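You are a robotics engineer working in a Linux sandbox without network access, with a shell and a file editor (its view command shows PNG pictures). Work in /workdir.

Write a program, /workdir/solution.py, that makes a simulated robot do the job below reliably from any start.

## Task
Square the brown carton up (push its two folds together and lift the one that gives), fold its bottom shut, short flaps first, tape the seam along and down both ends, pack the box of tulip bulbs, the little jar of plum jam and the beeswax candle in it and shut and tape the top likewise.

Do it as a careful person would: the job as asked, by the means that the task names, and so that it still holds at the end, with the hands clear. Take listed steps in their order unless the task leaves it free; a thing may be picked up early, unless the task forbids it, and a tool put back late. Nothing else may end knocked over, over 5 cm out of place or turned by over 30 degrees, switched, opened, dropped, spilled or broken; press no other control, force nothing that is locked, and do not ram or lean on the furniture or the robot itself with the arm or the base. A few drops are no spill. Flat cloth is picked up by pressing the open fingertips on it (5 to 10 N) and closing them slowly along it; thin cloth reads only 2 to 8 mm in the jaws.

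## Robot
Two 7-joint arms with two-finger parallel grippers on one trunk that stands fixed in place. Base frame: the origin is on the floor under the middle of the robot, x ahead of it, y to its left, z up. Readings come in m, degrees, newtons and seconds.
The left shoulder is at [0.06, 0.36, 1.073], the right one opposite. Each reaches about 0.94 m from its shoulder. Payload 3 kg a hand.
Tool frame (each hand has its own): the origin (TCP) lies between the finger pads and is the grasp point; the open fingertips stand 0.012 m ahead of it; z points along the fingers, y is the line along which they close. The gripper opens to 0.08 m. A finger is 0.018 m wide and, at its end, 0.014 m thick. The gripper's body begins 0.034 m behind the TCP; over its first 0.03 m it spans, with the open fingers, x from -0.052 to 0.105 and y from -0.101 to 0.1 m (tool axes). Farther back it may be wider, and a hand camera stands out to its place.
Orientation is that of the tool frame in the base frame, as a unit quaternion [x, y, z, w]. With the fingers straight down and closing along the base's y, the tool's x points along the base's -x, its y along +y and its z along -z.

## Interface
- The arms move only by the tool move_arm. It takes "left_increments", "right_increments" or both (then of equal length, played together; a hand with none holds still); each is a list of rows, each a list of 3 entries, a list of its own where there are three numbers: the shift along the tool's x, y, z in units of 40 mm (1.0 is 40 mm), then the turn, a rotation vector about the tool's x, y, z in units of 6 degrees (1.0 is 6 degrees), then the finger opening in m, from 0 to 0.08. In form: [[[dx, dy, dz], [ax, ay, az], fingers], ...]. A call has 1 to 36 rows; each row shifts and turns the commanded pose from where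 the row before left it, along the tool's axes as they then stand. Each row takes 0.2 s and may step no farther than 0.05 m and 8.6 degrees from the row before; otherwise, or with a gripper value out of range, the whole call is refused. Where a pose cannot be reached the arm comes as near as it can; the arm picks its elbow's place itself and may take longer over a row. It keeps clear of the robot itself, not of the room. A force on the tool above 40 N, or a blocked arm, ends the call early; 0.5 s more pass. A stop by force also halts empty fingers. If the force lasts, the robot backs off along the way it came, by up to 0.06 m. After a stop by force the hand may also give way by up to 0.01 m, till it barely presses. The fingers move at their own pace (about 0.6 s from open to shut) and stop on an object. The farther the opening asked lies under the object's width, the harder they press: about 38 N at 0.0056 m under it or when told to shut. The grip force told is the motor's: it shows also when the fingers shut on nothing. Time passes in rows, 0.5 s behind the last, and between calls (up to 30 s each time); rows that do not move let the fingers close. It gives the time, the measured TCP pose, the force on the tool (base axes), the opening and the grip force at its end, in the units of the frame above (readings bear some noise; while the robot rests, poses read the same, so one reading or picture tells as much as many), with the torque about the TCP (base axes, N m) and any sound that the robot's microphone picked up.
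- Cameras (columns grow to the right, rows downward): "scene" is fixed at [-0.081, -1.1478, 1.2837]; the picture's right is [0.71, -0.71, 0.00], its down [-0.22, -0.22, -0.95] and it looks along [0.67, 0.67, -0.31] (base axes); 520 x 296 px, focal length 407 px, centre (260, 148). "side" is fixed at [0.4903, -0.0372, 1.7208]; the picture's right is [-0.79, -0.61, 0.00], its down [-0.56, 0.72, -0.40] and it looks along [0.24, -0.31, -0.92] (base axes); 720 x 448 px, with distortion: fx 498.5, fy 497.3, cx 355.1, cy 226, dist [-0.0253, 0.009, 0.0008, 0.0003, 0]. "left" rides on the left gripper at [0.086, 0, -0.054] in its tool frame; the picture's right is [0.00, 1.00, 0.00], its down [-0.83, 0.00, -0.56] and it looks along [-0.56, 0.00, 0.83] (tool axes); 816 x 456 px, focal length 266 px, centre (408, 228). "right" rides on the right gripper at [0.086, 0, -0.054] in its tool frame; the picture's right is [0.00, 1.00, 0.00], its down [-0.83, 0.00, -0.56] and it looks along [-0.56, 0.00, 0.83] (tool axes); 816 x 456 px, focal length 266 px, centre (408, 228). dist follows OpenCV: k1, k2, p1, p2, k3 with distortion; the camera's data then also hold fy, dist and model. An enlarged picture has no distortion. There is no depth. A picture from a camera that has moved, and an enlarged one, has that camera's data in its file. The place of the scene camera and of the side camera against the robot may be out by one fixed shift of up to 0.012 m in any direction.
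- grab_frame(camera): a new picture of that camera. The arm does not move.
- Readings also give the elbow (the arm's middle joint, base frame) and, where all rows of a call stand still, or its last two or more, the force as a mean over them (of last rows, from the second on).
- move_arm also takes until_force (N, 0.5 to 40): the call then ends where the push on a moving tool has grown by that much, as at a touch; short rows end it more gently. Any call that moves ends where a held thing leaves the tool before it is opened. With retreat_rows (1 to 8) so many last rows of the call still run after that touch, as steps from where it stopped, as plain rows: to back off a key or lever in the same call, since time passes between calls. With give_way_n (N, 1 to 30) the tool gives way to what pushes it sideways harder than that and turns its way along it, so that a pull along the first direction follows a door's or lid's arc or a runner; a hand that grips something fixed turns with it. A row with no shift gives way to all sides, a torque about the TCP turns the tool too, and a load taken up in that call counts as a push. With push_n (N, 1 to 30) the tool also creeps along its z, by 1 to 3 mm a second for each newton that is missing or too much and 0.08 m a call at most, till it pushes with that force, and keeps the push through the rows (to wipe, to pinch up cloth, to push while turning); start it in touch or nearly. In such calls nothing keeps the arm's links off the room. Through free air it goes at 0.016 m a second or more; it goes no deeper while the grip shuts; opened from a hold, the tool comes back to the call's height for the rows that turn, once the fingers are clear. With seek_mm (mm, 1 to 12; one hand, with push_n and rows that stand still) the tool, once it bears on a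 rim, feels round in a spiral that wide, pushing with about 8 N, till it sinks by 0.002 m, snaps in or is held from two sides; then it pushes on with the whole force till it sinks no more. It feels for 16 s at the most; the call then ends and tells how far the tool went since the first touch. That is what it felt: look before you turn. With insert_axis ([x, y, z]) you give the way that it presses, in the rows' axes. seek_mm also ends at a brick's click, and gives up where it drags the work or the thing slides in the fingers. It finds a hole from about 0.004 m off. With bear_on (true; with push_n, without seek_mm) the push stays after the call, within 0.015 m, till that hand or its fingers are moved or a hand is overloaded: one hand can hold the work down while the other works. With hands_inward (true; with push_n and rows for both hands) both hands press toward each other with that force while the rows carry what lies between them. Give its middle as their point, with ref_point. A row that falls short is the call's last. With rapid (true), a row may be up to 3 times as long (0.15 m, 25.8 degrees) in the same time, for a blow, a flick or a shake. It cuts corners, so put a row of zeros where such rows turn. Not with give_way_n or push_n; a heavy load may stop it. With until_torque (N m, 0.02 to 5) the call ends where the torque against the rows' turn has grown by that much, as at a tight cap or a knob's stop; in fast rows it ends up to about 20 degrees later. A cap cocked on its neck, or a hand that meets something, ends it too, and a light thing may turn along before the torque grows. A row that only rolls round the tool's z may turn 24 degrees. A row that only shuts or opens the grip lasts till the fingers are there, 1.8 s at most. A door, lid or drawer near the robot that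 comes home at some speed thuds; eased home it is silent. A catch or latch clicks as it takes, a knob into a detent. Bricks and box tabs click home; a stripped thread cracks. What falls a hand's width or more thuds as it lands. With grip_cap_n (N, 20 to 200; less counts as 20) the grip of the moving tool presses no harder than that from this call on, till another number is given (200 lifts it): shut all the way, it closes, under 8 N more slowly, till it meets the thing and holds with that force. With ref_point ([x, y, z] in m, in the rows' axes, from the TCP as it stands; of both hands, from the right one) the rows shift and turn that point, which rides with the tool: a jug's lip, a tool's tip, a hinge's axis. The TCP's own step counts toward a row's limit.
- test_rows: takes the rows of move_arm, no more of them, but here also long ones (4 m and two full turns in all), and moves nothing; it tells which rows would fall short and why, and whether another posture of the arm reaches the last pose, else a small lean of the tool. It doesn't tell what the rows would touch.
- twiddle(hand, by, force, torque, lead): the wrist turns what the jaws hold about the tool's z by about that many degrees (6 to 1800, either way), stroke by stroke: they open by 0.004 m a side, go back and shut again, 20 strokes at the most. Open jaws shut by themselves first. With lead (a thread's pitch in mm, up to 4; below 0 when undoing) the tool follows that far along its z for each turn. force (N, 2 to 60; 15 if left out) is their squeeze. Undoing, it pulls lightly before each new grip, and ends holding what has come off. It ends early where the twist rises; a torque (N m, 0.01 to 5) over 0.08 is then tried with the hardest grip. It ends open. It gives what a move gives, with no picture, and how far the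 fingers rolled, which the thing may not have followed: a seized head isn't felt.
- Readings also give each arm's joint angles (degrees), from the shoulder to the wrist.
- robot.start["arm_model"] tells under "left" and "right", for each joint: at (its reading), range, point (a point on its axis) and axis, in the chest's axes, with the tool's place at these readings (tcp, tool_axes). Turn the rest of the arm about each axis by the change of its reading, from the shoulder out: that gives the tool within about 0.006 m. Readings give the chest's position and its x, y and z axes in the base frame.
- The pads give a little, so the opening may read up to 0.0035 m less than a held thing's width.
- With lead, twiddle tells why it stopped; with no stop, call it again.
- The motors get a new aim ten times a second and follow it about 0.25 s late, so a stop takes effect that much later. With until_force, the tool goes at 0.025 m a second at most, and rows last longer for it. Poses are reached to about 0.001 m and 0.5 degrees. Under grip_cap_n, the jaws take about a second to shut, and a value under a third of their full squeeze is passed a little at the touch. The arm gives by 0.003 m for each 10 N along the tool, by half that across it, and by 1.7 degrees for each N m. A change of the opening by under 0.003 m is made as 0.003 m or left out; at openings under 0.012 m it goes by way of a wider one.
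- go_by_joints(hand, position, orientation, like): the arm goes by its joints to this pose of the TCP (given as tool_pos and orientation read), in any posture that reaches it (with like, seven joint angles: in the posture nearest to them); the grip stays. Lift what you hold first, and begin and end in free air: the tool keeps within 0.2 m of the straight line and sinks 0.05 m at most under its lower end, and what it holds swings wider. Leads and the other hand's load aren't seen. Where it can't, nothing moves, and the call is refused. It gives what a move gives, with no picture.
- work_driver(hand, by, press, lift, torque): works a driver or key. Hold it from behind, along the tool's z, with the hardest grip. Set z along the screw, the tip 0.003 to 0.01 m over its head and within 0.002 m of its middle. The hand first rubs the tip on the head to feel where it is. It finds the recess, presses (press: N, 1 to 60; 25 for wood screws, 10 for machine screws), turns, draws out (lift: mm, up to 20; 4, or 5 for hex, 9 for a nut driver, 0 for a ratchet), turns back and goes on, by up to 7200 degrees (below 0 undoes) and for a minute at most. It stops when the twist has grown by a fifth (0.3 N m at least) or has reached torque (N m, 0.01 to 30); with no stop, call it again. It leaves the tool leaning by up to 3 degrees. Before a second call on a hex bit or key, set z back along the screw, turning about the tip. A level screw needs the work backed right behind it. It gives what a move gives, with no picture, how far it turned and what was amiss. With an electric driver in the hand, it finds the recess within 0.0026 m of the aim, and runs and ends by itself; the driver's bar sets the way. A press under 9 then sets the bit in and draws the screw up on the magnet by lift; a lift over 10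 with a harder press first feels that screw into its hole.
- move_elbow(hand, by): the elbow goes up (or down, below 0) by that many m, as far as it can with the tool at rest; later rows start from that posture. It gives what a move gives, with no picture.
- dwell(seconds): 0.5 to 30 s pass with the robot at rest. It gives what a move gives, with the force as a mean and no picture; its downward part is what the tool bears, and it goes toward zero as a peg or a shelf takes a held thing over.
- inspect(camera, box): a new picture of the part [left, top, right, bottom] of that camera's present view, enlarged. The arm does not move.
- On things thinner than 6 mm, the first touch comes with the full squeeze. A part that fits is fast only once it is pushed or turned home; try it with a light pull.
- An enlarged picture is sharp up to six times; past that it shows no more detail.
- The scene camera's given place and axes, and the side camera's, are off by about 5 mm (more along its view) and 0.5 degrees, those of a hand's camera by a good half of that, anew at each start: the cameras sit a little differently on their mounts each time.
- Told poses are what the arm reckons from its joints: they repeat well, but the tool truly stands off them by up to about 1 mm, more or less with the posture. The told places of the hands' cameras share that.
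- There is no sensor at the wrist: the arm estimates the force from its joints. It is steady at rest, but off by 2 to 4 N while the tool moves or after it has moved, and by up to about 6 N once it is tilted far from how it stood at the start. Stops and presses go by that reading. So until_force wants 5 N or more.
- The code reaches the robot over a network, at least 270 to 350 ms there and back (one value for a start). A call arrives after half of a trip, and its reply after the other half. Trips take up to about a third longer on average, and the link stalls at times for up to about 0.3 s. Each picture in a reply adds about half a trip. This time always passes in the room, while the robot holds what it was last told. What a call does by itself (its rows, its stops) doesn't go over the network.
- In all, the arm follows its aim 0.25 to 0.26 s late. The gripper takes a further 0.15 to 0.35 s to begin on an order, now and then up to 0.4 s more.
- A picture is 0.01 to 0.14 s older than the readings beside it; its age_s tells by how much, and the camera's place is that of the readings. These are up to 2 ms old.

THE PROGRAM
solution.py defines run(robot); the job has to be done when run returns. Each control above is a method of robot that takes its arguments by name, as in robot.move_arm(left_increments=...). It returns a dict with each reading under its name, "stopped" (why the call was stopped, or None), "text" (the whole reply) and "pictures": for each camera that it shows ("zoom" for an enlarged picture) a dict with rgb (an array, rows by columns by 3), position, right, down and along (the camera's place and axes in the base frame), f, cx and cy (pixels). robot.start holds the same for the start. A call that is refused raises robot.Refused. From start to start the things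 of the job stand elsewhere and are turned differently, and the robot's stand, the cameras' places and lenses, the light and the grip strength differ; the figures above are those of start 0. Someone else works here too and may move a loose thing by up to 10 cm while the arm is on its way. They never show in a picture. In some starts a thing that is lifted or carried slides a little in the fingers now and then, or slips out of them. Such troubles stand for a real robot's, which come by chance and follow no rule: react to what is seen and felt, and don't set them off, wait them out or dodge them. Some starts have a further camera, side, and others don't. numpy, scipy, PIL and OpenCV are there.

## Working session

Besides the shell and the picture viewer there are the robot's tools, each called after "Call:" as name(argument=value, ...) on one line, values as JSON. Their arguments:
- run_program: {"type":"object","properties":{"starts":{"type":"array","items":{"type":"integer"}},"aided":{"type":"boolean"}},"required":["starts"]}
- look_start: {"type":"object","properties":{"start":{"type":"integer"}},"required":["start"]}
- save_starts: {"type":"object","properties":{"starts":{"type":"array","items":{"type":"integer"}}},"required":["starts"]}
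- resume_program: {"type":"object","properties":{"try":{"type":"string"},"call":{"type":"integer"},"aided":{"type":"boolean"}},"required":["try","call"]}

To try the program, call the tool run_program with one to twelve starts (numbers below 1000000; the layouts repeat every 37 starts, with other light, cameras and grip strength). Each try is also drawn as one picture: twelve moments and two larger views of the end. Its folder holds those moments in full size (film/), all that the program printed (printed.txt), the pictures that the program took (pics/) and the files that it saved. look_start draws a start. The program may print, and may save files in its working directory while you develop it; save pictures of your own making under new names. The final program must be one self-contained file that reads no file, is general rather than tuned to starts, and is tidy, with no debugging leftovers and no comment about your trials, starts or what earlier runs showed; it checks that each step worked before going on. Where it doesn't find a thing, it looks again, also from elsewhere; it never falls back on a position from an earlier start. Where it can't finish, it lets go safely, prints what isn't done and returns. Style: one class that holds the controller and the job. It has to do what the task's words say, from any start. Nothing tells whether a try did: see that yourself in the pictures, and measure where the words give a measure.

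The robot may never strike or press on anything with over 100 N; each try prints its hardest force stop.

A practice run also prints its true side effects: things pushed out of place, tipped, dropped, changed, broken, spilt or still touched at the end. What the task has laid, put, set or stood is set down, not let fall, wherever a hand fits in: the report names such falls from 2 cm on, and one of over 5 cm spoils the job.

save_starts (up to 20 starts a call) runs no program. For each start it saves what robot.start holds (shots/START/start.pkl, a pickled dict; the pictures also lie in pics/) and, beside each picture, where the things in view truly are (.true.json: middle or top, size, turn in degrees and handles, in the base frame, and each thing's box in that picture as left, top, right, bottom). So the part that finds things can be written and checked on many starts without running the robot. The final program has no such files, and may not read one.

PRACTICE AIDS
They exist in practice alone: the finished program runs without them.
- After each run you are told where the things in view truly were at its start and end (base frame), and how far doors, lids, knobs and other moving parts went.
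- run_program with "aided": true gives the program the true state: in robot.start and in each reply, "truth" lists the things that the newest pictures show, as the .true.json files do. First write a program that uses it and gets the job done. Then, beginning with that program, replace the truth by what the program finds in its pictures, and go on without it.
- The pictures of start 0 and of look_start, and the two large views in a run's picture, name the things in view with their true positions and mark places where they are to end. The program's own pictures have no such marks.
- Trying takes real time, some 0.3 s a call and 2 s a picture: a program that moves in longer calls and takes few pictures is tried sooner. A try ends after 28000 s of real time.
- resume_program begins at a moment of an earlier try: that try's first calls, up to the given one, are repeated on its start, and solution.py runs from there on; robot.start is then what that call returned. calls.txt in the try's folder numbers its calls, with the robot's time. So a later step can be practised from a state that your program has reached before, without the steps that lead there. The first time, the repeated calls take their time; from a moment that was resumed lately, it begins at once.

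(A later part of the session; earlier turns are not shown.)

```bash
cd /workdir && mv src/y_probe.py tmp/y_probe_tape.py && wc src/* && cat src/a_head.py && cat src/d_job.py | sed -n 1,330p
```

```text
  161  1206  7945 src/a_head.py
  245  1885 13884 src/a_sight.py
   22   165  1270 src/a_start.py
  196  1200 11154 src/b_motion.py
  177  1253 10573 src/c_vision.py
  760  4916 43402 src/d_job.py
  113  1205  8930 src/z_dev.py
 1674 11830 97158 total
"""Makes up a flat carton, packs it and tapes it shut, with two arms and their hand cameras.

A pose is (position, rotation matrix, finger opening) of a tool in the base frame.
The carton's axes are `a` along its long walls and `n` across them.
"""
import copy
import itertools
import re
from functools import partial
from types import SimpleNamespace

import cv2
import numpy as np
from scipy.optimize import least_squares
from scipy.spatial.transform import Rotation, Slerp

HANDS = ("left", "right")
UP = np.array([0.0, 0.0, 1.0])
TABLE = 0.77
TABLE_TOP = np.array([(x, y, TABLE) for x in np.arange(0.53, 0.96, 0.01) for y in np.arange(-0.84, 0.2, 0.01)])
OPEN = 0.08
TOO_HARD = 3                        # poses rated harder than this are out of reach or lack room
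TIP = 0.012                         # the fingertips stand this far ahead of the TCP
# The outline of an open finger's black pad, as the hand's camera sees it; tool frame.
PAD = np.array([(7.6, 39, 10.8), (7.6, 49.7, 10.8), (7.6, 49.7, -5.5), (7.6, 47.1, -5.5),
                (-7.6, 47.1, -5.5), (-7.6, 39, -5.5), (-7.6, 39, 0.5)]) / 1000

# The carton: wall middles from its centre, flap length, card thickness, hinge heights.
HALF_A, HALF_N, FLAP, CARD = 0.1018, 0.0717, 0.071, 0.003
LONG_WALL, SHORT_WALL, WALL_HEIGHT, SLOT = 0.2, 0.14, 0.096, 0.0034
RIM_BOTTOM_UP, RIM_UPRIGHT, SHORT_DROP = 0.167, 0.098, 0.004
FLOOR = 0.0075
FLAPS = (0, 90, 180, 270)           # the flaps are named by their outward directions from a

# Places where both arms reach well.
FLAT_PLACE, FLAT_YAW = np.array([0.675, -0.18, TABLE]), -90.0
WORK_PLACE, STAND_YAW, TAPE_YAW = np.array([0.633, -0.135, TABLE]), -80.0, -18.0
TURN_PLACE = np.array([0.70, -0.36, TABLE])     # here the gun is turned nose down
WORK_EDGE = -0.425                  # loose things wait to the right of this line, by their height at least

CARTON, TULIPS, JAR, CANDLE, GUN = "carton", "box of tulip bulbs", "jar of plum jam", "beeswax candle", "tape gun"
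# Half length, half width, corner radius and height of each loose thing.
SHAPES = {TULIPS: (0.045, 0.026, 0.0, 0.042), JAR: (0.027, 0.027, 0.027, 0.068),
          CANDLE: (0.024, 0.024, 0.024, 0.054), GUN: (0.154, 0.063, 0.02, 0.058)}
PERIODS = {TULIPS: 180, JAR: 360, CANDLE: 180, GUN: 360}    # lying, each looks alike after this turn
# Their parts as seen: x, y, lowest and highest z, then the radius, or the half length and the half width.
PARTS = {TULIPS: [(0, 0, 0, 0.0416, 0.044, 0.0253)], CANDLE: [(0, 0, 0, 0.052, 0.0237)],
         JAR: [(0, 0, 0, 0.05, 0.0265), (0, 0, 0.055, 0.0665, 0.025)],
         GUN: [(-0.088, -0.0175, 0.017, 0.0425, 0.065, 0.0107), (0.036, 0.01, 0.053, 0.054, 0.0368),
               (0.036, 0.01, 0.005, 0.054, 0.0536), (0.1395, -0.049, 0.005, 0.055, 0.012)]}
PLATE = (0.0125, -0.009, 0.057, 0.058, 0.0525, 0.03)    # face down, the gun looks mirrored, with this on top
# Colours against the table's, as logarithms of red over green, green over blue and brightness, each with its spread.
TINTS = {TULIPS: [((-0.75, 0.12, -0.6), (0.25, 0.2, 0.8))], GUN: [((-0.9, -0.4, -0.6), (0.3, 0.17, 0.8))],
         CANDLE: [((0.02, 0.54, -0.3), (0.15, 0.17, 0.6))],
         JAR: [((0.18, -0.25, -1.0), (0.2, 0.2, 0.4)), ((0.05, 0.4, -0.5), (0.1, 0.17, 0.35))]}
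CARD_TINT = [((0.0, -0.11, -0.3), (0.07, 0.09, 0.12))]
# The hand is longer than the carton, so it goes in diagonally and tilted. For each good: its
# place along a and n, the hand's heading from a, its roll and pitch, and how deep it grips.
PACKING = {TULIPS: (0.049, 0.005, -61, 17, 22, 0.016), JAR: (-0.056, 0.031, 66, 17, 15, 0.020),
           CANDLE: (-0.044, -0.030, -67, -17, 14, 0.016)}

# How the gun can lie: for each roll about its length, the rise of its nose and the height of its middle.
GUN_RESTS = {0: (0, 0.029), 90: (6.4, 0.0455), 180: (4, 0.027), 270: (21.5, 0.0497)}
HANDLE = 0.024                                  # the width of the gun's handle
GUN_GRIP = np.array([-0.030, -0.017, 0.03])     # on the handle next to the roll, from the middle of the gun's foot
GUN_END = np.array([-0.138, 0.0175, 0.021])     # on the handle's end when it lies face down
GUN_LENGTH = 0.29                               # from there to the nose
ROLLER = np.array([-0.171, -0.033, 0.0])        # the roller's axle from that grip; x runs to the handle's end
ROLLER_RADIUS, TAPE = 0.012, 0.048              # the tape's width
TAIL = 0.052                                    # the tape goes this far down the ends
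CUTTING_LEAN = 38                               # at this lean the blade meets the tape on the near end
GUN_PITCH = 17.5                                # pitched so, the hand's camera braces the handle against the gun's weight


def unit(v):
    return np.asarray(v, float) / np.linalg.norm(v)


def turn(axis, degrees):
    return Rotation.from_rotvec(unit(axis) * np.radians(degrees)).as_matrix()


def heading(yaw):
    return np.array([np.cos(np.radians(yaw)), np.sin(np.radians(yaw)), 0.0])


def axes(yaw):
    return heading(yaw), heading(yaw + 90)


def wrap(degrees, period=360):
    return (degrees + period / 2) % period - period / 2


def frame(z, x):
    """The rotation whose z axis is z and whose x axis lies nearest to x."""
    z = unit(z)
    x = unit(x - z * (x @ z))
    return np.column_stack([x, np.cross(z, x), z])


def leaning(toward, lean, camera):
    """Fingers down, the wrist leaning `toward` a side by `lean` degrees, the camera on side `camera`."""
    return frame(-UP * np.cos(np.radians(lean)) - toward * np.sin(np.radians(lean)), camera)


def by_tip(tip, rotation, gap):
    return tip - rotation[:, 2] * TIP, rotation, gap


def shifted(pose, by):
    return (pose[0] + by, *pose[1:])


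def by_hand(left, right):
    """The list of poses of each hand that is given one pose or several."""
    return {hand: [way] if isinstance(way[0], np.ndarray) else list(way)
            for hand, way in zip(HANDS, (left, right)) if way is not None}


def together(*pairs):
    """From pairs of poses (left, right), the way of each hand; None for a hand without poses."""
    return [None if way[0] is None else way for way in zip(*pairs)]


def apart(left, right):
    """The two poses drawn apart till both hands have room to turn, or None where they have it."""
    lack = 0.25 - (left[0][1] - right[0][1])
    return (shifted(left, heading(90) * lack / 2), shifted(right, heading(-90) * lack / 2)) if lack > 0.03 else None


def spaced(first, last, step=10):
    return np.linspace(first, last, int(np.ceil(abs(last - first) / step)) + 1)


def angle_between(first, second):
    return np.degrees(Rotation.from_matrix(first.T @ second).magnitude())


def shape_of(name, roll):
    """The shape of a thing that lies rolled by so many degrees about its length."""
    half_a, half_n, _, height = SHAPES[name]
    return (half_a, height / 2, 0.0, 2 * half_n) if roll % 180 else SHAPES[name]


def block_distance(points, middle, yaw, shape):
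    """How far the points lie outside an upright block with rounded corners."""
    half_a, half_n, radius, height = shape
    local = np.abs((points - middle) @ np.column_stack(axes(yaw))) - [half_a - radius, half_n - radius]
    sideways = np.linalg.norm(np.maximum(local, 0), axis=-1) + np.minimum(local.max(-1), 0) - radius
    return np.maximum(sideways, points[..., 2] - TABLE - height)


def hand_underside(gap):
    """Points of the hand that could meet something below it, in the tool frame."""
    fingers = [(x, s * (gap / 2 + y), z) for x in (-0.009, 0.009) for s in (-1, 1)
               for y, z in ((0, TIP), (0.014, TIP), (0.025, -0.021))]
    body = [(x, y, -0.034) for x in (-0.02, 0.02) for y in np.linspace(-0.102, 0.102, 9)]
    fittings = [(x, y, -0.043) for x in (-0.052, 0.075, 0.103) for y in (-0.02, 0.02)]
    wrist = [heading(yaw) * 0.055 + UP * z for yaw in range(0, 360, 45) for z in (-0.12, -0.19, -0.26)]
    return np.array(fingers + body + fittings + wrist)

    # ---------------------------------------------------------------- loose things

    def clearance(self, points, *skipped):
        """How far each point lies from the standing carton and from the loose things that are not skipped."""
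        blocks = [(*place, self.shape(name)) for name, place in self.things.items() if name not in skipped]
        blocks += [(self.middle, self.yaw, (HALF_A, HALF_N, 0, self.rim + 0.05))] if self.rim else []
        return np.min([np.ones(points.shape[:-1])] + [block_distance(points, *block) for block in blocks], axis=0)

    def grasp_pose(self, name, foot, yaw, pitch=0, depth=0.0, gap=OPEN):
        """The hand on a thing, its camera toward `yaw` and raised by `pitch` degrees."""
        if name == GUN:
            return foot + turn(UP, yaw) @ GUN_GRIP, leaning(-heading(yaw), GUN_PITCH, -heading(yaw)), min(gap, 0.06)
        return by_tip(foot + UP * (self.shape(name)[3] - depth), leaning(-heading(yaw), pitch, heading(yaw)), gap)

    def ease(self, name, pose):
        """How hard the pose is for the right hand: strain of the arm and lack of room."""
        room = self.clearance(pose[0] + hand_underside(pose[2]) @ pose[1].T, name).min()
        strain = self.posture("right", shifted(pose, UP * 0.15), [pose], forearm=(0,))[0]
        return strain + 150 * max(0.0, 0.012 - room) + 1000 * max(0.0, -room)

    def best_grasp(self, name, foot, yaw, pitches, depth):
        """How hard the easiest grasp of a thing is, with its twist against the thing and its pitch."""
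        twists = [0] if name == GUN else [0, 180] if name == TULIPS or self.rolls[name] else range(0, 360, 30)
        return min((self.ease(name, self.grasp_pose(name, foot, yaw + twist, pitch, depth)) + 0.5 * (pitch != pitches[0]), twist, pitch)
                   for twist in twists for pitch in pitches)

    def reach_for(self, name, pose):
        """Brings the right hand down to pose(foot, yaw) of a thing, looking on the way. Returns whether it got there."""
        def over(height):
            return shifted(pose(*self.things[name]), UP * height)

        high, low = (0.16, 0.05) if name == GUN else (0.12, 0.04)
        self.travel(right=[over(high), over(0)])
        if self.find_thing(name) < 0.02:
            self.hover(right=over(low))
            if self.still_there(name) and not self.move(right=over(0), step=0.005, until_force=7):
                return True
        self.rise(0.18, ["right"])
        return False

    def pick(self, name, pitches=(0,), depth=0.0):
        """Takes a thing with the right hand, at the first of the pitches if it can, and lifts it."""
        def pose(foot, yaw):
            return shifted(self.grasp_pose(name, foot, yaw + twist, pitch, depth), -heading(yaw) * 0.008 * (name == GUN))

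        for _ in range(6):
            hardness, twist, pitch = self.best_grasp(name, *self.things[name], pitches, depth)
            if name == GUN and (self.rolls[GUN] or hardness > TOO_HARD):
                self.recover_gun()
            elif self.reach_for(name, pose):
                if name == GUN:         # a finger is slid up to the roll, which then braces the grip
                    self.grip("right", HANDLE + 0.003)
                    self.move(right=shifted(self.aim["right"], heading(self.things[GUN][1]) * 0.014), step=0.003, settle=1)
                self.grip("right", 0.0, grip_cap_n=200 if name == GUN else 20)
                if -0.007 < self.gap("right") - (HANDLE if name == GUN else 2 * self.shape(name)[1]) < 0.003:
                    self.held, self.grasp = name, (name, pitch, depth)
                    self.homes.setdefault(name, self.things[name])
                    self.move(right=shifted(self.aim["right"], UP * 0.085), step=0.02, slack=0.03)
                    return
                self.grip("right", 0.06 if name == GUN else OPEN)
                self.rise(0.18, ["right"])
        raise RuntimeError("could not take hold of the " + name)

    def set_down(self, pose):
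        """Lowers what the right hand holds till it stands, and lets it go."""
        self.hover(right=shifted(pose, UP * 0.03), step=0.025)
        self.move(right=shifted(pose, -UP * 0.003), step=0.004, until_force=6)
        self.held = None
        if self.gap("right") < 0.01:
            raise RuntimeError("the fingers have lost their hold")
        self.grip("right", min(OPEN, self.gap("right") + 0.014))

    def stand_down(self, name, foot, yaw, pitch=0, depth=0.0):
        """Carries the held thing to a place on the table."""
        pose = self.grasp_pose(name, foot, yaw, pitch, depth, 0.0)
        self.travel(right=[shifted(pose, UP * 0.085), pose], pace=0.7)
        self.set_down(pose)
        self.things[name] = foot, yaw
        self.rise(0.18, ["right"])
        self.find_thing(name)

    def free_spot(self, name, pitch, depth):
        """A place for a good outside the work area and off the flat carton's way there, from which it can be packed."""
        half_a, half_n, _, height = self.shape(name)
        ring = [(x * half_a, y * half_n, 0) for x, y in itertools.product((-1, 0, 1), repeat=2)]
        feet = np.array([(x, y, TABLE) for x in np.arange(0.54, 0.80, 0.01) for y in np.arange(-0.69, WORK_EDGE - height, 0.01)])
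        options = []
        for yaw in range(0, 360, 45):
            rims = feet[:, None] + ring @ turn(UP, yaw).T
            room = np.min([self.clearance(rims, name).min(1), WORK_EDGE - height + 0.02 - rims[..., 1].max(1), rims[..., 0].min(1) - 0.52]
                          + [block_distance(rims, self.middle + (FLAT_PLACE - self.middle) * part, self.yaw, (0.17, 0.119, 0, 0.01)).min(1)
                             for part in np.linspace(0, 1, 5) if self.rim is None], axis=0)
            room = np.minimum(room, 0.035) - 0.04 * np.abs(feet[:, 0] - 0.68)
            for index in np.argsort(-room)[:20:4]:
                poses = (self.grasp_pose(name, feet[index], yaw, pitch, depth, 2 * half_n + 0.014),
                         self.grasp_pose(name, feet[index], yaw, *PACKING[name][4:]))
                options.append((sum(self.ease(name, pose) for pose in poses) - 100 * room[index], feet[index], yaw))
        return min(options, key=lambda option: option[0])[1:]

    def put_aside(self, name):
        self.pick(name, (8, 28, -8), 0.02)
        self.stand_down(name, *self.free_spot(*self.grasp), *self.grasp[1:])

    def make_room(self):
        """Stands the goods aside that are where the carton is to be made up."""
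        for name in (TULIPS, CANDLE, JAR):
            _, half_n, _, height = self.shape(name)
            if self.things[name][0][1] + half_n > WORK_EDGE - height:
                self.put_aside(name)

    # ---------------------------------------------------------------- a fallen gun

    def recover_gun(self):
        """Lays the gun on its plate again, or drags it into the open where the hand cannot get at it."""
        roll = self.rolls[GUN]
        grasps = [partial(self.on_end, twist) for twist in (0, 180)] if roll == 180 else [
            partial(self.astride_roll, twist, lean) for twist in (0, 180) for lean in (0, -15, 15)]
        hardness, grasp = min(((self.ease(GUN, grasp(*self.things[GUN])), grasp) for grasp in grasps), key=lambda option: option[0])
        if roll == 0 or hardness > TOO_HARD:
            self.drag_gun()
        elif self.reach_for(GUN, grasp):
            (self.flip_gun if roll == 180 else self.tip_gun)(grasp)
        self.survey()

    def hub(self, foot, yaw):
        return thing_parts(GUN, self.rolls[GUN], np.r_[foot[:2], yaw])[2][0][0]

    def astride_roll(self, twist, lean, foot, yaw):
        return by_tip(self.hub(foot, yaw) + UP * 0.026, leaning(heading(yaw), lean, heading(yaw + twist)), OPEN)

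    @staticmethod
    def on_end(twist, foot, yaw):
        return foot + turn(UP, yaw) @ GUN_END, frame(-UP, heading(yaw + twist)), 0.05

    def drag_gun(self):
        """Presses the fingertips on the gun's roll and draws it to the free spot beside the carton."""
        def over_roll(toward, lean, camera, foot, yaw):
            height = (0.0536 if self.rolls[GUN] % 180 else 0.028) + 0.009 * np.sin(np.radians(lean)) + 0.008
            return by_tip(self.hub(foot, yaw) + UP * height, leaning(heading(toward), lean, heading(toward + camera)), 0.015)

        def way(toward, lean, camera):
            foot, yaw = self.things[GUN]
            twist, away = np.clip(wrap(-yaw, 180), -70, 70), TURN_PLACE + (0.03, -0.01, 0) - foot
            reach = min(1.0, 0.1 / np.linalg.norm(away)) if foot[1] < WORK_EDGE - 0.05 else 1.0
            return [over_roll(toward + twist * part, lean * (1 - part), camera, foot + away * part, yaw + twist * part)
                    for part in np.linspace(0, reach, 7)]

        choice = min(itertools.product((180, 225, 135), (15, 35), (0, 180)), key=lambda choice: sum(self.ease(GUN, pose) for pose in way(*choice)[::3]))
        if self.reach_for(GUN, partial(over_roll, *choice)):
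            poses = way(*choice)
            self.move(right=shifted(poses[0], -UP * 0.02), step=0.003, until_force=7)
            sunk = self.aim["right"][0] - poses[0][0] - UP * 0.003
            self.move(right=[shifted(pose, sunk) for pose in poses], step=0.01, spin=4)

    def tip_gun(self, grasp):
        """Carries the gun that stands on its edge to the free spot and leans it over, so that it settles on its plate."""
        def leant(yaw):
            way = heading(yaw + self.rolls[GUN])
            edge, tilt = TURN_PLACE - way * 0.045, turn(np.cross(UP, way), 36)
            position, rotation, _ = grasp(edge - way * 0.025, yaw)
            return edge + tilt @ (position - edge), tilt @ rotation, 0.0

        yaw = min((0, 180), key=lambda yaw: self.ease(GUN, leant(yaw)))
        self.grip("right", 0.0, grip_cap_n=40)
        self.move(right=shifted(self.aim["right"], UP * 0.1), step=0.02, slack=0.05)
        self.travel(right=[shifted(leant(yaw), UP * 0.11), leant(yaw)], pace=0.6)
        self.set_down(leant(yaw))
        self.move(right=(self.aim["right"][0] + heading(yaw + self.rolls[GUN]) * 0.04 + UP * 0.02, self.aim["right"][1], OPEN), step=0.005)

    def flip_gun(self, grasp):
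        """Lifts the gun that lies face down by its handle's end till it hangs, and lays it down the other way round."""
        def laying(angle):
            tilt = np.radians(angle)
            point = TURN_PLACE + GUN_END * (1, -1, 1.2) + GUN_LENGTH * np.array([1.15 * (1 - np.sin(tilt)), 0, np.cos(tilt)])
            return point, leaning(heading(180), np.interp(angle, [50, 85], [30, 0]), -heading(grasp.args[0])), 0.0

        self.grip("right", 0.0, grip_cap_n=20)
        self.move(right=shifted(self.aim["right"], UP * (GUN_LENGTH + 0.04)), step=0.015, slack=0.05)
        if self.gap("right") > 0.01:
            self.travel(right=[shifted(laying(10), UP * 0.04), laying(90)], pace=0.5)
            self.move(right=[laying(angle) for angle in spaced(10, 90)], step=0.012, spin=4)
        self.grip("right", 0.05)

    # ---------------------------------------------------------------- squaring up

    @property
    def a(self):
        return heading(self.yaw)

    @property
    def n(self):
        return heading(self.yaw + 90)

    def approach(self, ways):
        """Travels over the carton and looks, till it is where the hands expect it. ways() gives their poses."""
        for _ in range(4):
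            left, right = ways()
            self.travel(left, right)
            if self.find_carton(list(by_hand(left, right))) < 0.02:
                return
        raise RuntimeError("the carton is not where it was seen")

    def lay_flat(self):
        """Slides the flat carton to its place under the fingertips: with one hand till both reach it."""
        def hands(part, height):
            away, twist = FLAT_PLACE - self.middle, np.clip(wrap(FLAT_YAW - self.yaw), -50, 50)
            tip = self.middle + away * part + UP * (0.0095 + height)
            if not both:
                return None, by_tip(tip, leaning(heading(180), 8, heading(180)), OPEN)
            reach = 0.12 / max(1.0, 1.2 * abs(heading(-90 - twist / 2) @ self.n))
            out = heading(90 + twist * (part - 0.5))
            return [by_tip(tip + out * reach * side, frame(-UP, out * side), 0.03) for side in (1, -1)]

        for _ in range(6):
            distance = np.linalg.norm(FLAT_PLACE - self.middle)
            if distance < 0.02 and abs(wrap(FLAT_YAW - self.yaw)) < 4:
                return
            both = distance < 0.05
            self.approach(lambda: together(hands(0, 0.14), hands(1, 0)))
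            self.hover(*hands(0, 0.01))
            self.move(*hands(0, -0.005), step=0.004, settle=1)
            self.move(*together(*[hands(part, -0.005) for part in np.linspace(0, 1, 6)[1:]]), step=0.01, spin=3, settle=1)
            self.move(*together(hands(1, 0.03), hands(1, 0.12)), slack=0.05)
            self.rise(0.24, ["right"])
            self.middle, self.yaw = FLAT_PLACE, self.yaw + both * np.clip(wrap(FLAT_YAW - self.yaw), -50, 50)
            self.find_carton(["right"])
        raise RuntimeError("the flat carton would not slide to its place")

    def push_folds(self, extra):
        """Pushes the two folds together and lifts the one that gives; the left hand stays at its fold."""
        def finger(fold, out, lean, height):
            tilt = np.radians(lean)
            return by_tip(fold + out * 0.009 * np.cos(tilt) + UP * (0.009 * abs(np.sin(tilt)) + height), leaning(out, lean, out), 0.0)

        def hands(angle, squeeze, height=0.0):
            a, swing = self.a, np.radians(angle)
            near = self.middle - a * (LONG_WALL + SHORT_WALL) / 2
            far = near + a * LONG_WALL + SHORT_WALL * (a * np.cos(swing) + UP * np.sin(swing))
            return (finger(near + a * squeeze, -a, np.interp(angle, [35, 75], [4, 30]), height + 0.0007),
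                    finger(far - a * squeeze, a, np.interp(angle, [20, 45], [8, -8]), height - np.interp(angle, [25, 55], [0, 0.004])))

        start = self.wall if self.wall > 8 else 2
        self.approach(lambda: together(hands(start, -0.018, 0.12), hands(85, 0)))
        self.hover(*hands(start, -0.018, 0.012))
        self.move(*together(hands(start, -0.018), hands(start, 0.006)), step=0.004, settle=1)
        if start < 15:
            self.move(*together(*[hands(angle, squeeze + extra) for angle, squeeze in ((6, 0.009), (10, 0.012), (15, 0.012))]),
                      step=0.003, settle=1)
        self.move(*together(*[hands(angle, np.interp(angle, [20, 30, 45, 75, 85], [0.010, 0.005, 0.0025, 0.0025, 0]))
                              for angle in spaced(max(start, 20), 85, 5)]), step=0.01, spin=3, settle=1)
        self.move(right=[hands(angle, 0.002 - 0.0005 * (85 - angle))[1] for angle in spaced(80, 40)], step=0.015)
        self.wall = max(start, 34)

    def corner_pose(self, angle, press):
        """The right fingertips astride the raised fold of the opened carton; they open with it."""
        a, gap, swing = self.a, np.interp(angle, [30, 70], [0.013, 0.024]), np.radians(angle)
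        rotation = leaning(a, 90 - np.interp(angle, [60, 90, 120, 170], [35, 48, 62, 85]), -self.n)
        fold = self.middle + a * (LONG_WALL - SHORT_WALL) / 2 + UP * 0.0035 + SHORT_WALL * (a * np.cos(swing) + UP * np.sin(swing))
        inward = -a * np.cos(swing / 2) - UP * np.sin(swing / 2)
        depth = gap / 2 / np.tan(swing / 2) - 0.0035 / np.sin(swing / 2)
        return by_tip(fold + inward * (depth + press), rotation, gap)

    def bend_square(self):
        """Bends the walls well past square, so that they spring back to square."""
        self.rise(0.2, ["right"])
        self.travel(right=[shifted(self.corner_pose(60, -0.10), UP * 0.04)] + [self.corner_pose(x, 0) for x in (45, 90, 135)])
        self.find_carton(["right"], bent=True)
        if self.wall < 22:
            raise RuntimeError("the flat carton did not open")
        self.move(right=(*self.corner_pose(self.wall, -0.02)[:2], 0.026), step=0.025)
        self.move(right=(*self.corner_pose(self.wall, 0.0)[:2], 0.026), step=0.008)
        self.grip("right", self.corner_pose(self.wall, 0.0)[2])
        self.move(right=self.corner_pose(self.wall, 0.008), step=0.004)
        self.move(right=[self.corner_pose(angle, 0.008) for angle in spaced(self.wall + 3, 75, 5)], step=0.01, spin=3)
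        angles, backing = spaced(78, 108, 5), self.aim["left"]
        self.move([shifted(backing, -self.a * 0.0013 * (angle - 76)) for angle in angles],
                  [shifted(self.corner_pose(angle, 0.006), -UP * 0.002) for angle in angles], step=0.01, spin=3)
        self.move(left=[shifted(self.aim["left"], UP * up - self.a * back) for up, back in ((0.01, 0.03), (0.25, 0.04))], slack=0.05)
        angle = 125
        self.move(right=[self.corner_pose(x, 0.006) for x in spaced(110, angle, 5)], step=0.01, spin=3, settle=2)
        while angle < 140 and np.linalg.norm(self.force("right")) < 15:
            angle += 4
            self.move(right=self.corner_pose(angle, 0.006), step=0.005, settle=2)
        self.move(right=[self.corner_pose(x, 0.003 - 0.0006 * max(0, 110 - x)) for x in spaced(angle, 70)], step=0.015, spin=3)
        self.move(right=shifted(self.corner_pose(75, -0.11), UP * 0.05))
        self.wall = 87
        self.find_carton(HANDS, bent=True)

    def square_up(self):
        for extra in (0.0, 0.003, 0.005):
            if self.wall < 15:
                self.lay_flat()
            self.push_folds(extra)
            self.bend_square()
            if abs(self.wall - 90) < 15:
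                return
        raise RuntimeError("the carton does not stay square")

    # ---------------------------------------------------------------- moving the carton

    @staticmethod
    def clamp_pose(point, inward, toward, tilt, gap):
        """Fingertips flat on a wall at `point`, the fingers tilted `toward` a direction along it."""
        tilt = np.radians(tilt)
        rotation = frame(inward * np.cos(tilt) + toward * np.sin(tilt), -toward)
        return by_tip(point - inward * 0.009 * abs(np.sin(tilt)), rotation, gap)

    def carry(self, clamp, lift, squeeze, count=19):
        """Takes the carton between both hands along clamp(side, part, squeeze), part from 0 to 1."""
        def hands(part, press, height=0.0):
            return [shifted(clamp(side, part, press), UP * height) for side in (-1, 1)]

        parts = np.linspace(0, 1, count)
        self.travel(*together(hands(0, -0.05, 0.14), *[hands(part, 0, lift(part)) for part in parts[::3]]))
        self.hover(*together(hands(0, -0.04), hands(0, -0.012)))
        self.move(*hands(0, squeeze), step=0.004, settle=2)
        self.check_clamp()
        self.move(*hands(0, squeeze, lift(0)), step=0.01)
        self.move(*together(*[hands(part, squeeze, lift(part)) for part in parts[1:]]), step=0.02, spin=5, settle=1)
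        self.check_clamp()
        self.move(*hands(1, squeeze, -0.001), step=0.004, settle=1)
        self.move(*hands(1, -0.03), step=0.01)
        self.move(*hands(1, -0.06, 0.2), slack=0.05)

    def clamping(self):
        between = unit(self.pose("left")[0] - self.pose("right")[0])
        return (self.force("left") - self.force("right")) @ between / 2 > 3

    def check_clamp(self):
```

```bash
cd /workdir && cat src/d_job.py | sed -n 330,760p
```

```text
    def check_clamp(self):
        if not self.clamping():
            raise RuntimeError("the carton is not between the hands")

    def stand_bottom_up(self):
        """Tips the squared tube onto its top flaps."""
        def clamp(side, part, squeeze):
            swing = np.radians(self.wall)
            start = self.middle + self.a * SHORT_WALL / 2 * (np.cos(swing) - 1) + UP * (0.003 + SHORT_WALL / 2 * np.sin(swing))
            a = heading(self.yaw + (STAND_YAW - self.yaw) * part)
            tipped = turn(a, -90 * part)
            point = start + (WORK_PLACE + UP * 0.118 - start) * part + tipped @ (UP + a / np.tan(swing)) * 0.02
            return self.clamp_pose(point + side * a * (HALF_A + CARD / 2 - squeeze), -side * a, tipped @ turn(a, 40) @ -UP, 10, 0.035)

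        if self.rim is None:
            self.carry(clamp, lambda part: np.interp(part, [0, 1 / 3, 2 / 3, 1], [0.03, 0.06, 0.05, 0.02]), 0.004)
            self.stands(STAND_YAW, RIM_BOTTOM_UP)

    def turn_over(self):
        """Turns the carton end over end onto its taped bottom."""
        def clamp(side, part, squeeze):
            start, n = self.middle + UP * 0.108, heading(self.yaw + (TAPE_YAW - self.yaw) * part + 90)
            point = start + (WORK_PLACE + UP * 0.063 - start) * part - side * n * (HALF_N + CARD / 2 - squeeze)
            return self.clamp_pose(point, side * n, turn(n, 180 * part) @ UP, np.interp(part, [0, 1 / 3, 2 / 3, 1], [-14, -6, 6, 14]), 0.05)

        if self.rim == RIM_BOTTOM_UP:
            self.carry(clamp, lambda part: np.interp(part, np.arange(7) / 6, [0.022, 0.075, 0.087, 0.085, 0.082, 0.07, 0.022]), 0.005)
            self.stands(TAPE_YAW, RIM_UPRIGHT)

    def stands(self, yaw, rim):
        """Looks at the carton that was just set down with its upper flaps standing."""
        self.middle, self.yaw, self.rim, self.wall = WORK_PLACE, yaw, rim, 90
        self.flaps = dict.fromkeys(FLAPS, 0.0)
        self.view_carton()

    def view_carton(self, bent=True):
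        """Looks at the standing carton with both hands, from the two sides that they reach best."""
        out = self.n if self.yaw > -50 else -self.a
        self.rise(self.rim + 0.11)
        self.travel(*[(self.middle + out * 0.13 * side + UP * (self.rim + 0.17), frame(-UP, out * side), OPEN) for side in (1, -1)])
        self.find_carton(HANDS, bent)

    def check_flaps(self, flaps, least, most=135):
        """Looks whether these flaps have stayed between these angles."""
        self.view_carton()
        if not all(least < self.flaps[flap] < most for flap in flaps):
            raise RuntimeError("a flap did not stay where it was bent")

    def in_place(self, leeway=1):
        return np.linalg.norm(WORK_PLACE - self.middle) < 0.011 * leeway and abs(TAPE_YAW - self.yaw) < 3.5 * leeway

    def put_straight(self):
        """Lifts the carton back to the taping place where the work has pushed it away."""
        def clamp(side, part, squeeze):
            n = heading(self.yaw + (TAPE_YAW - self.yaw) * part + 90)
            point = self.middle + (WORK_PLACE - self.middle) * part + UP * (self.rim - 0.035)
            return self.clamp_pose(point - side * n * (HALF_N + CARD / 2 - squeeze), side * n, -UP, 14, 0.05)

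        for _ in range(2):
            if not self.in_place():
                self.carry(clamp, lambda part: 0.012, 0.005, 4)
                self.middle, self.yaw = WORK_PLACE, TAPE_YAW
                self.view_carton()

    def swing_round(self):
        """Slides the open carton to the taping place by a standing long flap."""
        def pinch(part, gap, height=0.0):
            a, n = axes(self.yaw + (TAPE_YAW - self.yaw) * part)
            return self.middle + (WORK_PLACE - self.middle) * part - n * HALF_N + UP * (self.rim + 0.051 + height), frame(-UP, -a), gap

        for _ in range(3):
            if self.in_place(2):
                return
            self.travel(left=self.rest_pose("left"))
            self.approach(lambda: (None, [pinch(0, 0.04, 0.09), pinch(1, 0.04)]))
            self.move(right=[pinch(0, 0.04, 0.05), pinch(0, 0.04)], step=0.02)
            self.grip("right", 0.0, grip_cap_n=20)
            self.move(right=[pinch(part, 0.0, 0.001) for part in np.linspace(0, 1, 7)[1:]], step=0.015, spin=5)
            self.grip("right", 0.04)
            self.middle, self.yaw = WORK_PLACE, TAPE_YAW
            self.view_carton()
        raise RuntimeError("the carton would not slide to the taping place")

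    # ---------------------------------------------------------------- flaps

    def flap_frame(self, flap, angle):
        """The middle of the flap's hinge, the direction to its free edge and its outer face's normal."""
        out, fold = heading(self.yaw + flap), np.radians(angle)
        reach, height = (HALF_N, self.rim) if flap % 180 else (HALF_A, self.rim - SHORT_DROP)
        return self.middle + out * reach + UP * height, UP * np.cos(fold) - out * np.sin(fold), out * np.cos(fold) + UP * np.sin(fold)

    def on_flap(self, flap, angle, side, rotation, radius, clear=0.0):
        """Where a fingertip touches the flap's outer (side 1) or inner (side -1) face."""
        hinge, along, face = self.flap_frame(flap, angle)
        x, y, z = rotation.T
        face, point = face * side, hinge + along * radius
        if z @ face > 0:                # the flap's edge bears on the finger's flank
            face, point = unit(face - z * (z @ face)), hinge + along * FLAP + z * (FLAP - radius)
        return point + face * (CARD / 2 + clear + 0.009 * abs(face @ x) + 0.007 * abs(face @ y))

    def both_fingers(self, flap, angle, side, lean, clear=0.0, radius=0.056, gap=0.04, roll=0):
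        """Both fingertips side by side on a flap, the camera outward; `roll` leans the wrist along the hinge."""
        out = heading(self.yaw + flap)
        rotation = turn(out, roll) @ leaning(out, lean, out)
        return by_tip(self.on_flap(flap, angle, side, rotation, radius, clear), rotation, gap)

    def sweep(self, flaps, pose, last):
        """Moves two opposite flaps at once, so that the pushes cancel. pose(flap, angle, clear)."""
        def hands(angle, clear=0.0, height=0.0):
            return [shifted(pose(flap, angle, clear), UP * height) for flap in flaps]

        first = (min if last > 0 else max)(self.flaps[flap] for flap in flaps)
        angles, back = spaced(first, last), spaced(last, 0.45 * last)
        self.rise(self.rim + 0.13)
        self.approach(lambda: together(hands(first, 0.013, 0.09), *[hands(angle) for angle in angles[::3]]))
        self.move(*together(hands(first, 0.013, 0.05), hands(first, 0.013)), step=0.025)
        self.move(*together(*map(hands, angles)), step=0.012, settle=2)
        self.move(*together(*map(hands, back), hands(back[-1], 0.01, 0.03)), step=0.015)
        self.flaps.update(dict.fromkeys(flaps, 0.5 * last))

    def fold_bottom_shorts(self):
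        """Folds the short flaps in deep, the hands passing between the standing long flaps."""
        def pose(flap, angle, clear):
            out = heading(self.yaw + flap)
            rotation = leaning(out, 15, -self.n)
            tip = self.on_flap(flap, angle, 1, rotation, np.interp(angle, [45, 90, 135], [0.05, 0.042, 0.045]), clear)
            return by_tip(tip + rotation[:, 1] * np.sign(rotation[:, 1] @ out) * (OPEN / 2 + 0.007), rotation, OPEN)

        self.sweep((180, 0), pose, 135)
        self.check_flaps((0, 180), 40)

    def spread_top(self):
        """Bends the top flaps outward, so that a hand can reach down into the carton."""
        self.sweep((90, 270), lambda flap, angle, clear: self.both_fingers(flap, angle, -1, 20, clear), -115)
        self.sweep((180, 0), lambda flap, angle, clear: self.both_fingers(
            flap, angle, -1, 12 if flap else 3, clear, gap=0.0, roll=np.interp(angle, [-100, -40], [10, 18])), -110)
        self.check_flaps(FLAPS, -135, -35)

    def fold_top_shorts(self):
        def pose(flap, angle, clear):
            lean = np.interp(angle, [-60, 60], [10, 28] if flap else [-5, 18])
            return self.both_fingers(flap, angle, 1, lean, clear, np.interp(angle, [0, 45, 90], [0.057, 0.055, 0.04]), 0.0, 15)

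        self.sweep((180, 0), pose, 106)
        self.check_flaps((0, 180), 20)

    def hold_shorts(self):
        """The left hand catches the near short flap with one finger, follows it in and so gets the other over the far one."""
        def pose(along, height, roll):
            rotation = turn(self.n, -roll) @ leaning(self.n, 5, self.n)
            near_finger = self.middle - self.a * along + self.n * 0.047 + UP * (self.rim - SHORT_DROP + CARD / 2 + height)
            return by_tip(near_finger + rotation[:, 1] * np.sign(rotation[:, 1] @ self.a) * (OPEN / 2 + 0.007), rotation, OPEN)

        def on_edge(angle, height=0.0):
            return pose(HALF_A + 0.002 - FLAP * np.sin(np.radians(angle)), FLAP * np.cos(np.radians(angle)) + height, 15)

        self.approach(lambda: ([on_edge(40, 0.07), pose(0.047, 0, 0)], self.folding(270, min(self.flaps[270], 10), 0.03, 0.06)))
        start = min(self.flaps[180], 60)
        self.move(left=on_edge(start, 0.012), step=0.02)
        self.move(left=[on_edge(angle) for angle in spaced(start, start + 20, 5)] + [pose(0.047, -0.003, 0)], step=0.006, spin=3, settle=2)

    def folding(self, flap, angle, clear=0.0, height=0.0):
        """Both fingertips on a long flap that is being folded in."""
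        out = heading(self.yaw + flap)
        if self.flaps[flap] < -15:
            pose = self.both_fingers(flap, angle, 1, np.interp(angle, [-50, 30], [10, 28]), clear,
                                     np.interp(angle, [0, 45, 90], [0.057, 0.055, 0.037]), 0.02)
        else:                           # pressed on its edge, a standing flap folds without tipping the carton
            hinge, along, face = self.flap_frame(flap, angle)
            rotation = leaning(out, 28, out)
            tip = hinge + along * np.interp(angle, [0, 45, 60, 90], [0.069, 0.067, 0.06, 0.037])
            pose = by_tip(tip + face * np.interp(angle, [45, 90], [0.0015, 0.004]) - rotation[:, 2] * clear, rotation, 0.02)
        return shifted(pose, -self.a * 0.025 * (out @ self.n) + UP * (height - np.interp(angle, [80, 90], [0, 0.005])))

    def fold_longs(self):
        """Creases the long flaps down; the left hand holds the short flaps till the first long one lies on them."""
        def fold(hand, flap):
            start = min(self.flaps[flap], 10)
            self.travel(**{hand: [self.folding(flap, start, 0.03, 0.06), self.folding(flap, 90)]})
            self.move(**{hand: self.folding(flap, start, 0.016)}, step=0.02)
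            self.move(**{hand: [self.folding(flap, angle) for angle in spaced(start, 90)]}, step=0.007, settle=2)
            self.check_shut(hand)

        self.hold_shorts()
        fold("right", 270)
        self.move(left=[shifted(self.aim["left"], UP * up + self.n * out) for up, out in ((0.11, 0), (0.13, 0.06))], step=0.025)
        fold("left", 90)
        self.move(*[[shifted(self.aim[hand], UP * up + self.n * out * side) for up, out in ((0.03, 0.005), (0.06, 0.02), (0.11, 0.05))]
                    for hand, side in zip(HANDS, (1, -1))], step=0.015)
        self.flaps = {0: 88.0, 180: 88.0, 90: 40.0, 270: 40.0}
        self.check_flaps((90, 270), 15)

    def hold_longs(self):
        """The left hand presses both long flaps shut at their near end, a finger on each."""
        def across(angle, height=0.0):
            hinge, along, face = self.flap_frame(90, angle)
            touch = hinge + along * 0.052 + face * CARD / 2 - self.middle
            tip = self.middle - self.a * 0.065 + UP * (touch[2] + 0.002 + height)
            return by_tip(tip, leaning(-self.a, 12, -self.a), min(OPEN, 2 * np.linalg.norm(touch[:2])))

        self.approach(lambda: ([across(30, 0.09), across(90)], self.rest_pose("right")))
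        self.hover(left=across(30, 0.025))
        self.move(left=[across(angle) for angle in spaced(30, 90)] + [across(90, -0.006)], step=0.005, settle=2)
        self.check_shut("left")

    def check_shut(self, hand):
        """The hand must bear on a flap that lies level."""
        position, rotation = self.pose(hand)
        height = (position + rotation[:, 2] * TIP)[2] - 0.009 * abs(rotation[2, 0]) - TABLE - self.rim
        if self.force(hand)[2] < 4 or not -0.003 < height < 0.008:
            raise RuntimeError("a long flap did not fold flat")

    # ---------------------------------------------------------------- tape

    def gun_pose(self, along, height, lean):
        """The roller's axle at `along` on the seam and `height` over the top; the handle leans on by `lean`."""
        rotation = frame(self.n, UP * np.cos(np.radians(lean)) - self.a * np.sin(np.radians(lean)))
        return self.middle - self.a * along + UP * (self.rim + CARD + height) - rotation @ ROLLER, turn(rotation[:, 1], -GUN_PITCH) @ rotation, 0.0

    def roll(self, *points, **options):
        self.move(right=[self.gun_pose(*point) for point in points], **options)
        if abs(self.gap("right") - HANDLE) > 0.004:
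            raise RuntimeError("the tape gun is not fast in the fingers")

    def press_roller(self, start, way, lean, force):
        """Feels from `start` (along, height) in the direction `way` till the roller presses with that force."""
        def load():
            return np.r_[self.force("right"), np.divide(self.state["right_torque"], 0.13)]

        point, push = np.array(start), UP * way[1] - self.a * way[0]
        self.hover(right=self.gun_pose(*point, lean), step=0.01, spin=5)
        self.roll((*point, lean), settle=6)
        lever = self.middle - self.a * point[0] + UP * (self.rim + point[1]) - self.aim["right"][0]
        per_newton = np.r_[push, np.cross(lever, push) / 0.13]
        free, gap, felt = load(), self.gap("right"), -3.0
        for _ in range(10):
            point += np.multiply(way, 0.0005 * (force + 1.5 - felt))
            self.roll((*point, lean), step=0.003, settle=5)
            felt = max(0.0, (free - load()) @ per_newton / (per_newton @ per_newton))
            if felt > force or self.gap("right") > gap + (0.0005 if felt > 4 else 0.0009):
                return point
        raise RuntimeError("the roller did not meet the carton")

    def steepest(self, side, leans):
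        """The first of these leans at which the arm reaches along that end. Steep, the grip bears the most."""
        for lean in leans:
            way = [(0.1, 0.02), (0.128, 0.02), (0.128, -TAIL), (0.11, -TAIL), (0.11, 0.01)]
            if self.in_reach("right", [self.gun_pose(side * along, height, lean + side * 2) for along, height in way]):
                return lean
        raise RuntimeError("the carton's ends are out of the tape gun's reach")

    def start_tape(self, clear):
        """Lays the tape up the far end and on to the flaps. Returns the height at which the roller presses on them."""
        lean = self.steepest(-1, range(-42, -20, 2))
        self.roll((-clear, 0.03, lean), step=0.02, spin=5)
        along = self.press_roller((-clear, -TAIL), (1, 0), lean, 5.5)[0]
        self.roll((along, -0.008, lean), (along - 0.002, 0.006, lean), (along + 0.004, 0.017, lean), step=0.004)
        height = self.press_roller((-0.096, 0.018), (0, -1), 5, 5.5)[1]
        self.roll((-0.05, height, 0), step=0.005, settle=1)
        return height

    def end_tape(self, clear, height):
        """Lays the tape to the end of the seam and down the near end, and cuts it there."""
        self.roll((0.0, height, 10), (0.05, height, 20), (0.095, height, 30), step=0.008, settle=1)
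        lean = self.steepest(1, range(76, 55, -3))
        self.roll((0.102, height, 35), (0.112, height - 0.001, 45), (clear - 0.002, 0.002, lean - 10), (clear, -0.008, lean), step=0.003, spin=5)
        along = self.press_roller((clear, -0.018), (-1, 0), lean, 5.5)[0]
        self.roll((along, -TAIL, lean), step=0.004, settle=2)
        self.roll((along + 0.001, -TAIL, 55), (along + 0.002, -TAIL, CUTTING_LEAN), step=0.015, spin=4, settle=2)
        self.roll((0.16, -TAIL, CUTTING_LEAN), step=0.008)
        self.roll((0.165, 0.05, CUTTING_LEAN), step=0.02)

    def lay_tape(self):
        """One strip over the seam and both ends, while the left hand holds the flaps and so the carton."""
        def beside_seam(height):
            return by_tip(self.middle + self.n * 0.058 + UP * (self.rim + CARD + 0.005 + height), leaning(self.n, 32, self.n), OPEN)

        clear = HALF_A + CARD / 2 + ROLLER_RADIUS + 0.008
        self.hold_longs()
        self.pick(GUN)
        way = self.gun_way(0)[1:] + [self.gun_pose(-0.14, 0.04, -25)]
        self.travel(right=way + [self.gun_pose(0, 0, 10), self.gun_pose(0.11, -TAIL, 60)], pace=0.6)
        self.hover(right=way[1:], step=0.025, spin=6)
        height = self.start_tape(clear)
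        lifted = shifted(self.aim["left"], UP * 0.07 - self.a * 0.02)
        self.move(left=lifted, step=0.015)
        self.move(left=shifted(lifted, self.n * 0.15))
        self.travel(left=[shifted(beside_seam(0.06), self.n * 0.07), beside_seam(0)])
        self.move(left=beside_seam(0.01), step=0.02)
        self.move(left=beside_seam(-0.007), step=0.004, settle=1)
        self.end_tape(clear, height)
        self.flaps = dict.fromkeys(FLAPS, 90.0)
        self.leave_carton()

    def gun_way(self, lean):
        """The gun's way from its home to beside the carton, low over the table: level at first, then turning nose down."""
        level = [shifted(self.grasp_pose(GUN, *place, gap=0.0), UP * 0.085) for place in (self.homes[GUN], (TURN_PLACE, 0))]
        return level + [shifted(self.gun_pose(-0.12, 0.04, lean), -self.n * 0.19)]

    def leave_carton(self):
        """Takes the left hand off the carton, carries the gun home and eases the right arm."""
        self.move(left=[shifted(self.aim["left"], UP * up + self.n * out) for up, out in ((0.05, 0.02), (0.12, 0.2))], slack=0.05)
        self.hover(right=self.gun_way(CUTTING_LEAN)[::-1], step=0.025, spin=6, slack=0.03)
        self.stand_down(GUN, *self.homes[GUN])
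        self.state = self.robot.move_elbow(hand="right", by=0.3)
        joints = self.posture("right", self.aim["right"])[1]
        if np.abs(joints - self.joints("right")).max() > np.radians(30):
            self.by_joints("right", self.aim["right"], joints)

    def taped(self):
        """Looks whether there is tape along the seam and down both ends."""
        self.flaps = dict.fromkeys(FLAPS, 90.0)
        self.view_carton(bent=False)
        self.travel(left=self.rest_pose("left"))
        for side in (1, -1):
            self.travel(right=(self.middle + self.a * 0.14 * side + UP * (self.rim + 0.1), frame(-UP, self.a * side), OPEN))
            self.views.append(self.look("right"))
        return min(self.tape_shares(self.views)) > 0.5

    def tape(self):
        if min(self.flaps[90], self.flaps[270]) < 60 or not self.taped():
            self.put_straight()
            self.lay_tape()
            if not self.taped():
                raise RuntimeError("the tape does not cover the seam and both ends")

    def return_gun(self):
        """Sees to it that the gun lies where it was first taken from."""
        (foot, yaw), (home, home_yaw) = self.things[GUN], self.homes[GUN]
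        if np.linalg.norm(foot - home) > 0.025 or abs(wrap(yaw - home_yaw)) > 15 or self.rolls[GUN]:
            self.pick(GUN)
            self.stand_down(GUN, home, home_yaw)

    # ---------------------------------------------------------------- packing

    def pack(self, name):
        along, across, bearing, roll, pitch, depth = PACKING[name]

        def inside(height):
            half_n = self.shape(name)[1]
            inward = np.sign(along) * max(0.0, half_n - SHAPES[name][1])
            foot = self.middle + self.a * (along - inward) + self.n * across + UP * (FLOOR + half_n * abs(np.sin(np.radians(roll))))
            position, rotation, _ = self.grasp_pose(name, np.zeros(3), self.yaw + bearing, pitch, depth)
            tilt = turn(heading(self.yaw + bearing), roll)
            return foot + tilt @ position + UP * height, tilt @ rotation, 0.0

        if name in self.packed:
            return
        self.travel(left=(self.middle + self.n * 0.26 + UP * 0.24, leaning(self.n, 10, self.n), OPEN))
        if self.best_grasp(name, *self.things[name], [pitch], depth)[0] > 1.8:
            self.put_aside(name)
        self.pick(name, [pitch], depth)
        self.rise(0.21, ["right"])
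        self.travel(right=[inside(0.16), inside(0)], pace=0.6)
        self.find_carton(HANDS)
        self.hover(right=inside(0.15))
        self.set_down(inside(0))
        self.move(right=shifted(self.aim["right"], UP * 0.05), step=0.01)
        self.stow(name)
        self.view_carton()

    def stow(self, name):
        self.packed.add(name)
        del self.things[name]

    # ---------------------------------------------------------------- the job

    def steps(self):
        """The job in its order, each step with what it is called."""
        return [("find the things", self.survey),
                ("clear the work area", self.make_room),
                ("square the carton up", self.square_up),
                ("stand it bottom up", self.stand_bottom_up),
                ("fold the short bottom flaps", self.fold_bottom_shorts),
                ("slide it to the taping place", self.swing_round),
                ("fold the long bottom flaps", self.fold_longs),
                ("tape the bottom", self.tape),
                ("put the tape gun aside", self.return_gun),
                ("turn the carton over", self.turn_over),
                ("spread the top flaps", self.spread_top),
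                *[("pack the " + name, lambda name=name: self.pack(name)) for name in PACKING],
                ("fold the short top flaps", self.fold_top_shorts),
                ("fold the long top flaps", self.fold_longs),
                ("tape the top", self.tape),
                ("put the tape gun back", self.return_gun)]

    def let_go(self):
        """Sets down whatever is held and takes the hands away; the left one holds the carton till last."""
        self.take_stock(HANDS)
        self.grip("right", self.aim["right"][2], settle=4)
        if self.gap("right") < 0.01:
            self.held = None
        if self.held is None:
            if self.clamping() and abs(self.aim["right"][1][2, 2]) < 0.5:
                self.move(*[shifted(self.aim[hand], -UP * 0.1) for hand in HANDS], step=0.005, slack=0.1, until_force=5)
            self.move(*[(position - rotation[:, 2] * 0.025, rotation, max(gap, 0.04))
                        for position, rotation, gap in map(self.aim.get, HANDS)], step=0.01, slack=0.1)
        if self.held == GUN and self.aim["right"][1][2, 2] > -0.5:
            self.move(right=shifted(self.aim["right"], UP * 0.12), step=0.015, slack=0.1)
            self.leave_carton()
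        self.rise(0.3)
        if self.held:
            self.travel(left=self.rest_pose("left"))
            self.stand_down(self.held, *self.things[self.held], *self.grasp[1:])

    def attempt(self, name, step):
        """Does a step. After trouble it lets go, looks at everything anew and tries again."""
        for again in range(6):
            try:
                if again:
                    self.let_go()
                    if self.rim:
                        self.view_carton()
                    self.survey()
                step()
                return True
            except (RuntimeError, self.robot.Refused) as trouble:
                print(f"Trying to {name}: {trouble}")
        return False

    def work(self):
        steps = self.steps()
        while steps and self.attempt(*steps[0]):
            steps.pop(0)
        try:
            if steps:
                print("Not done: " + ", ".join(name for name, _ in steps))
                self.let_go()
            self.travel(*map(self.rest_pose, HANDS))
        except (RuntimeError, self.robot.Refused) as trouble:
            print(f"Taking the hands away: {trouble}")
```

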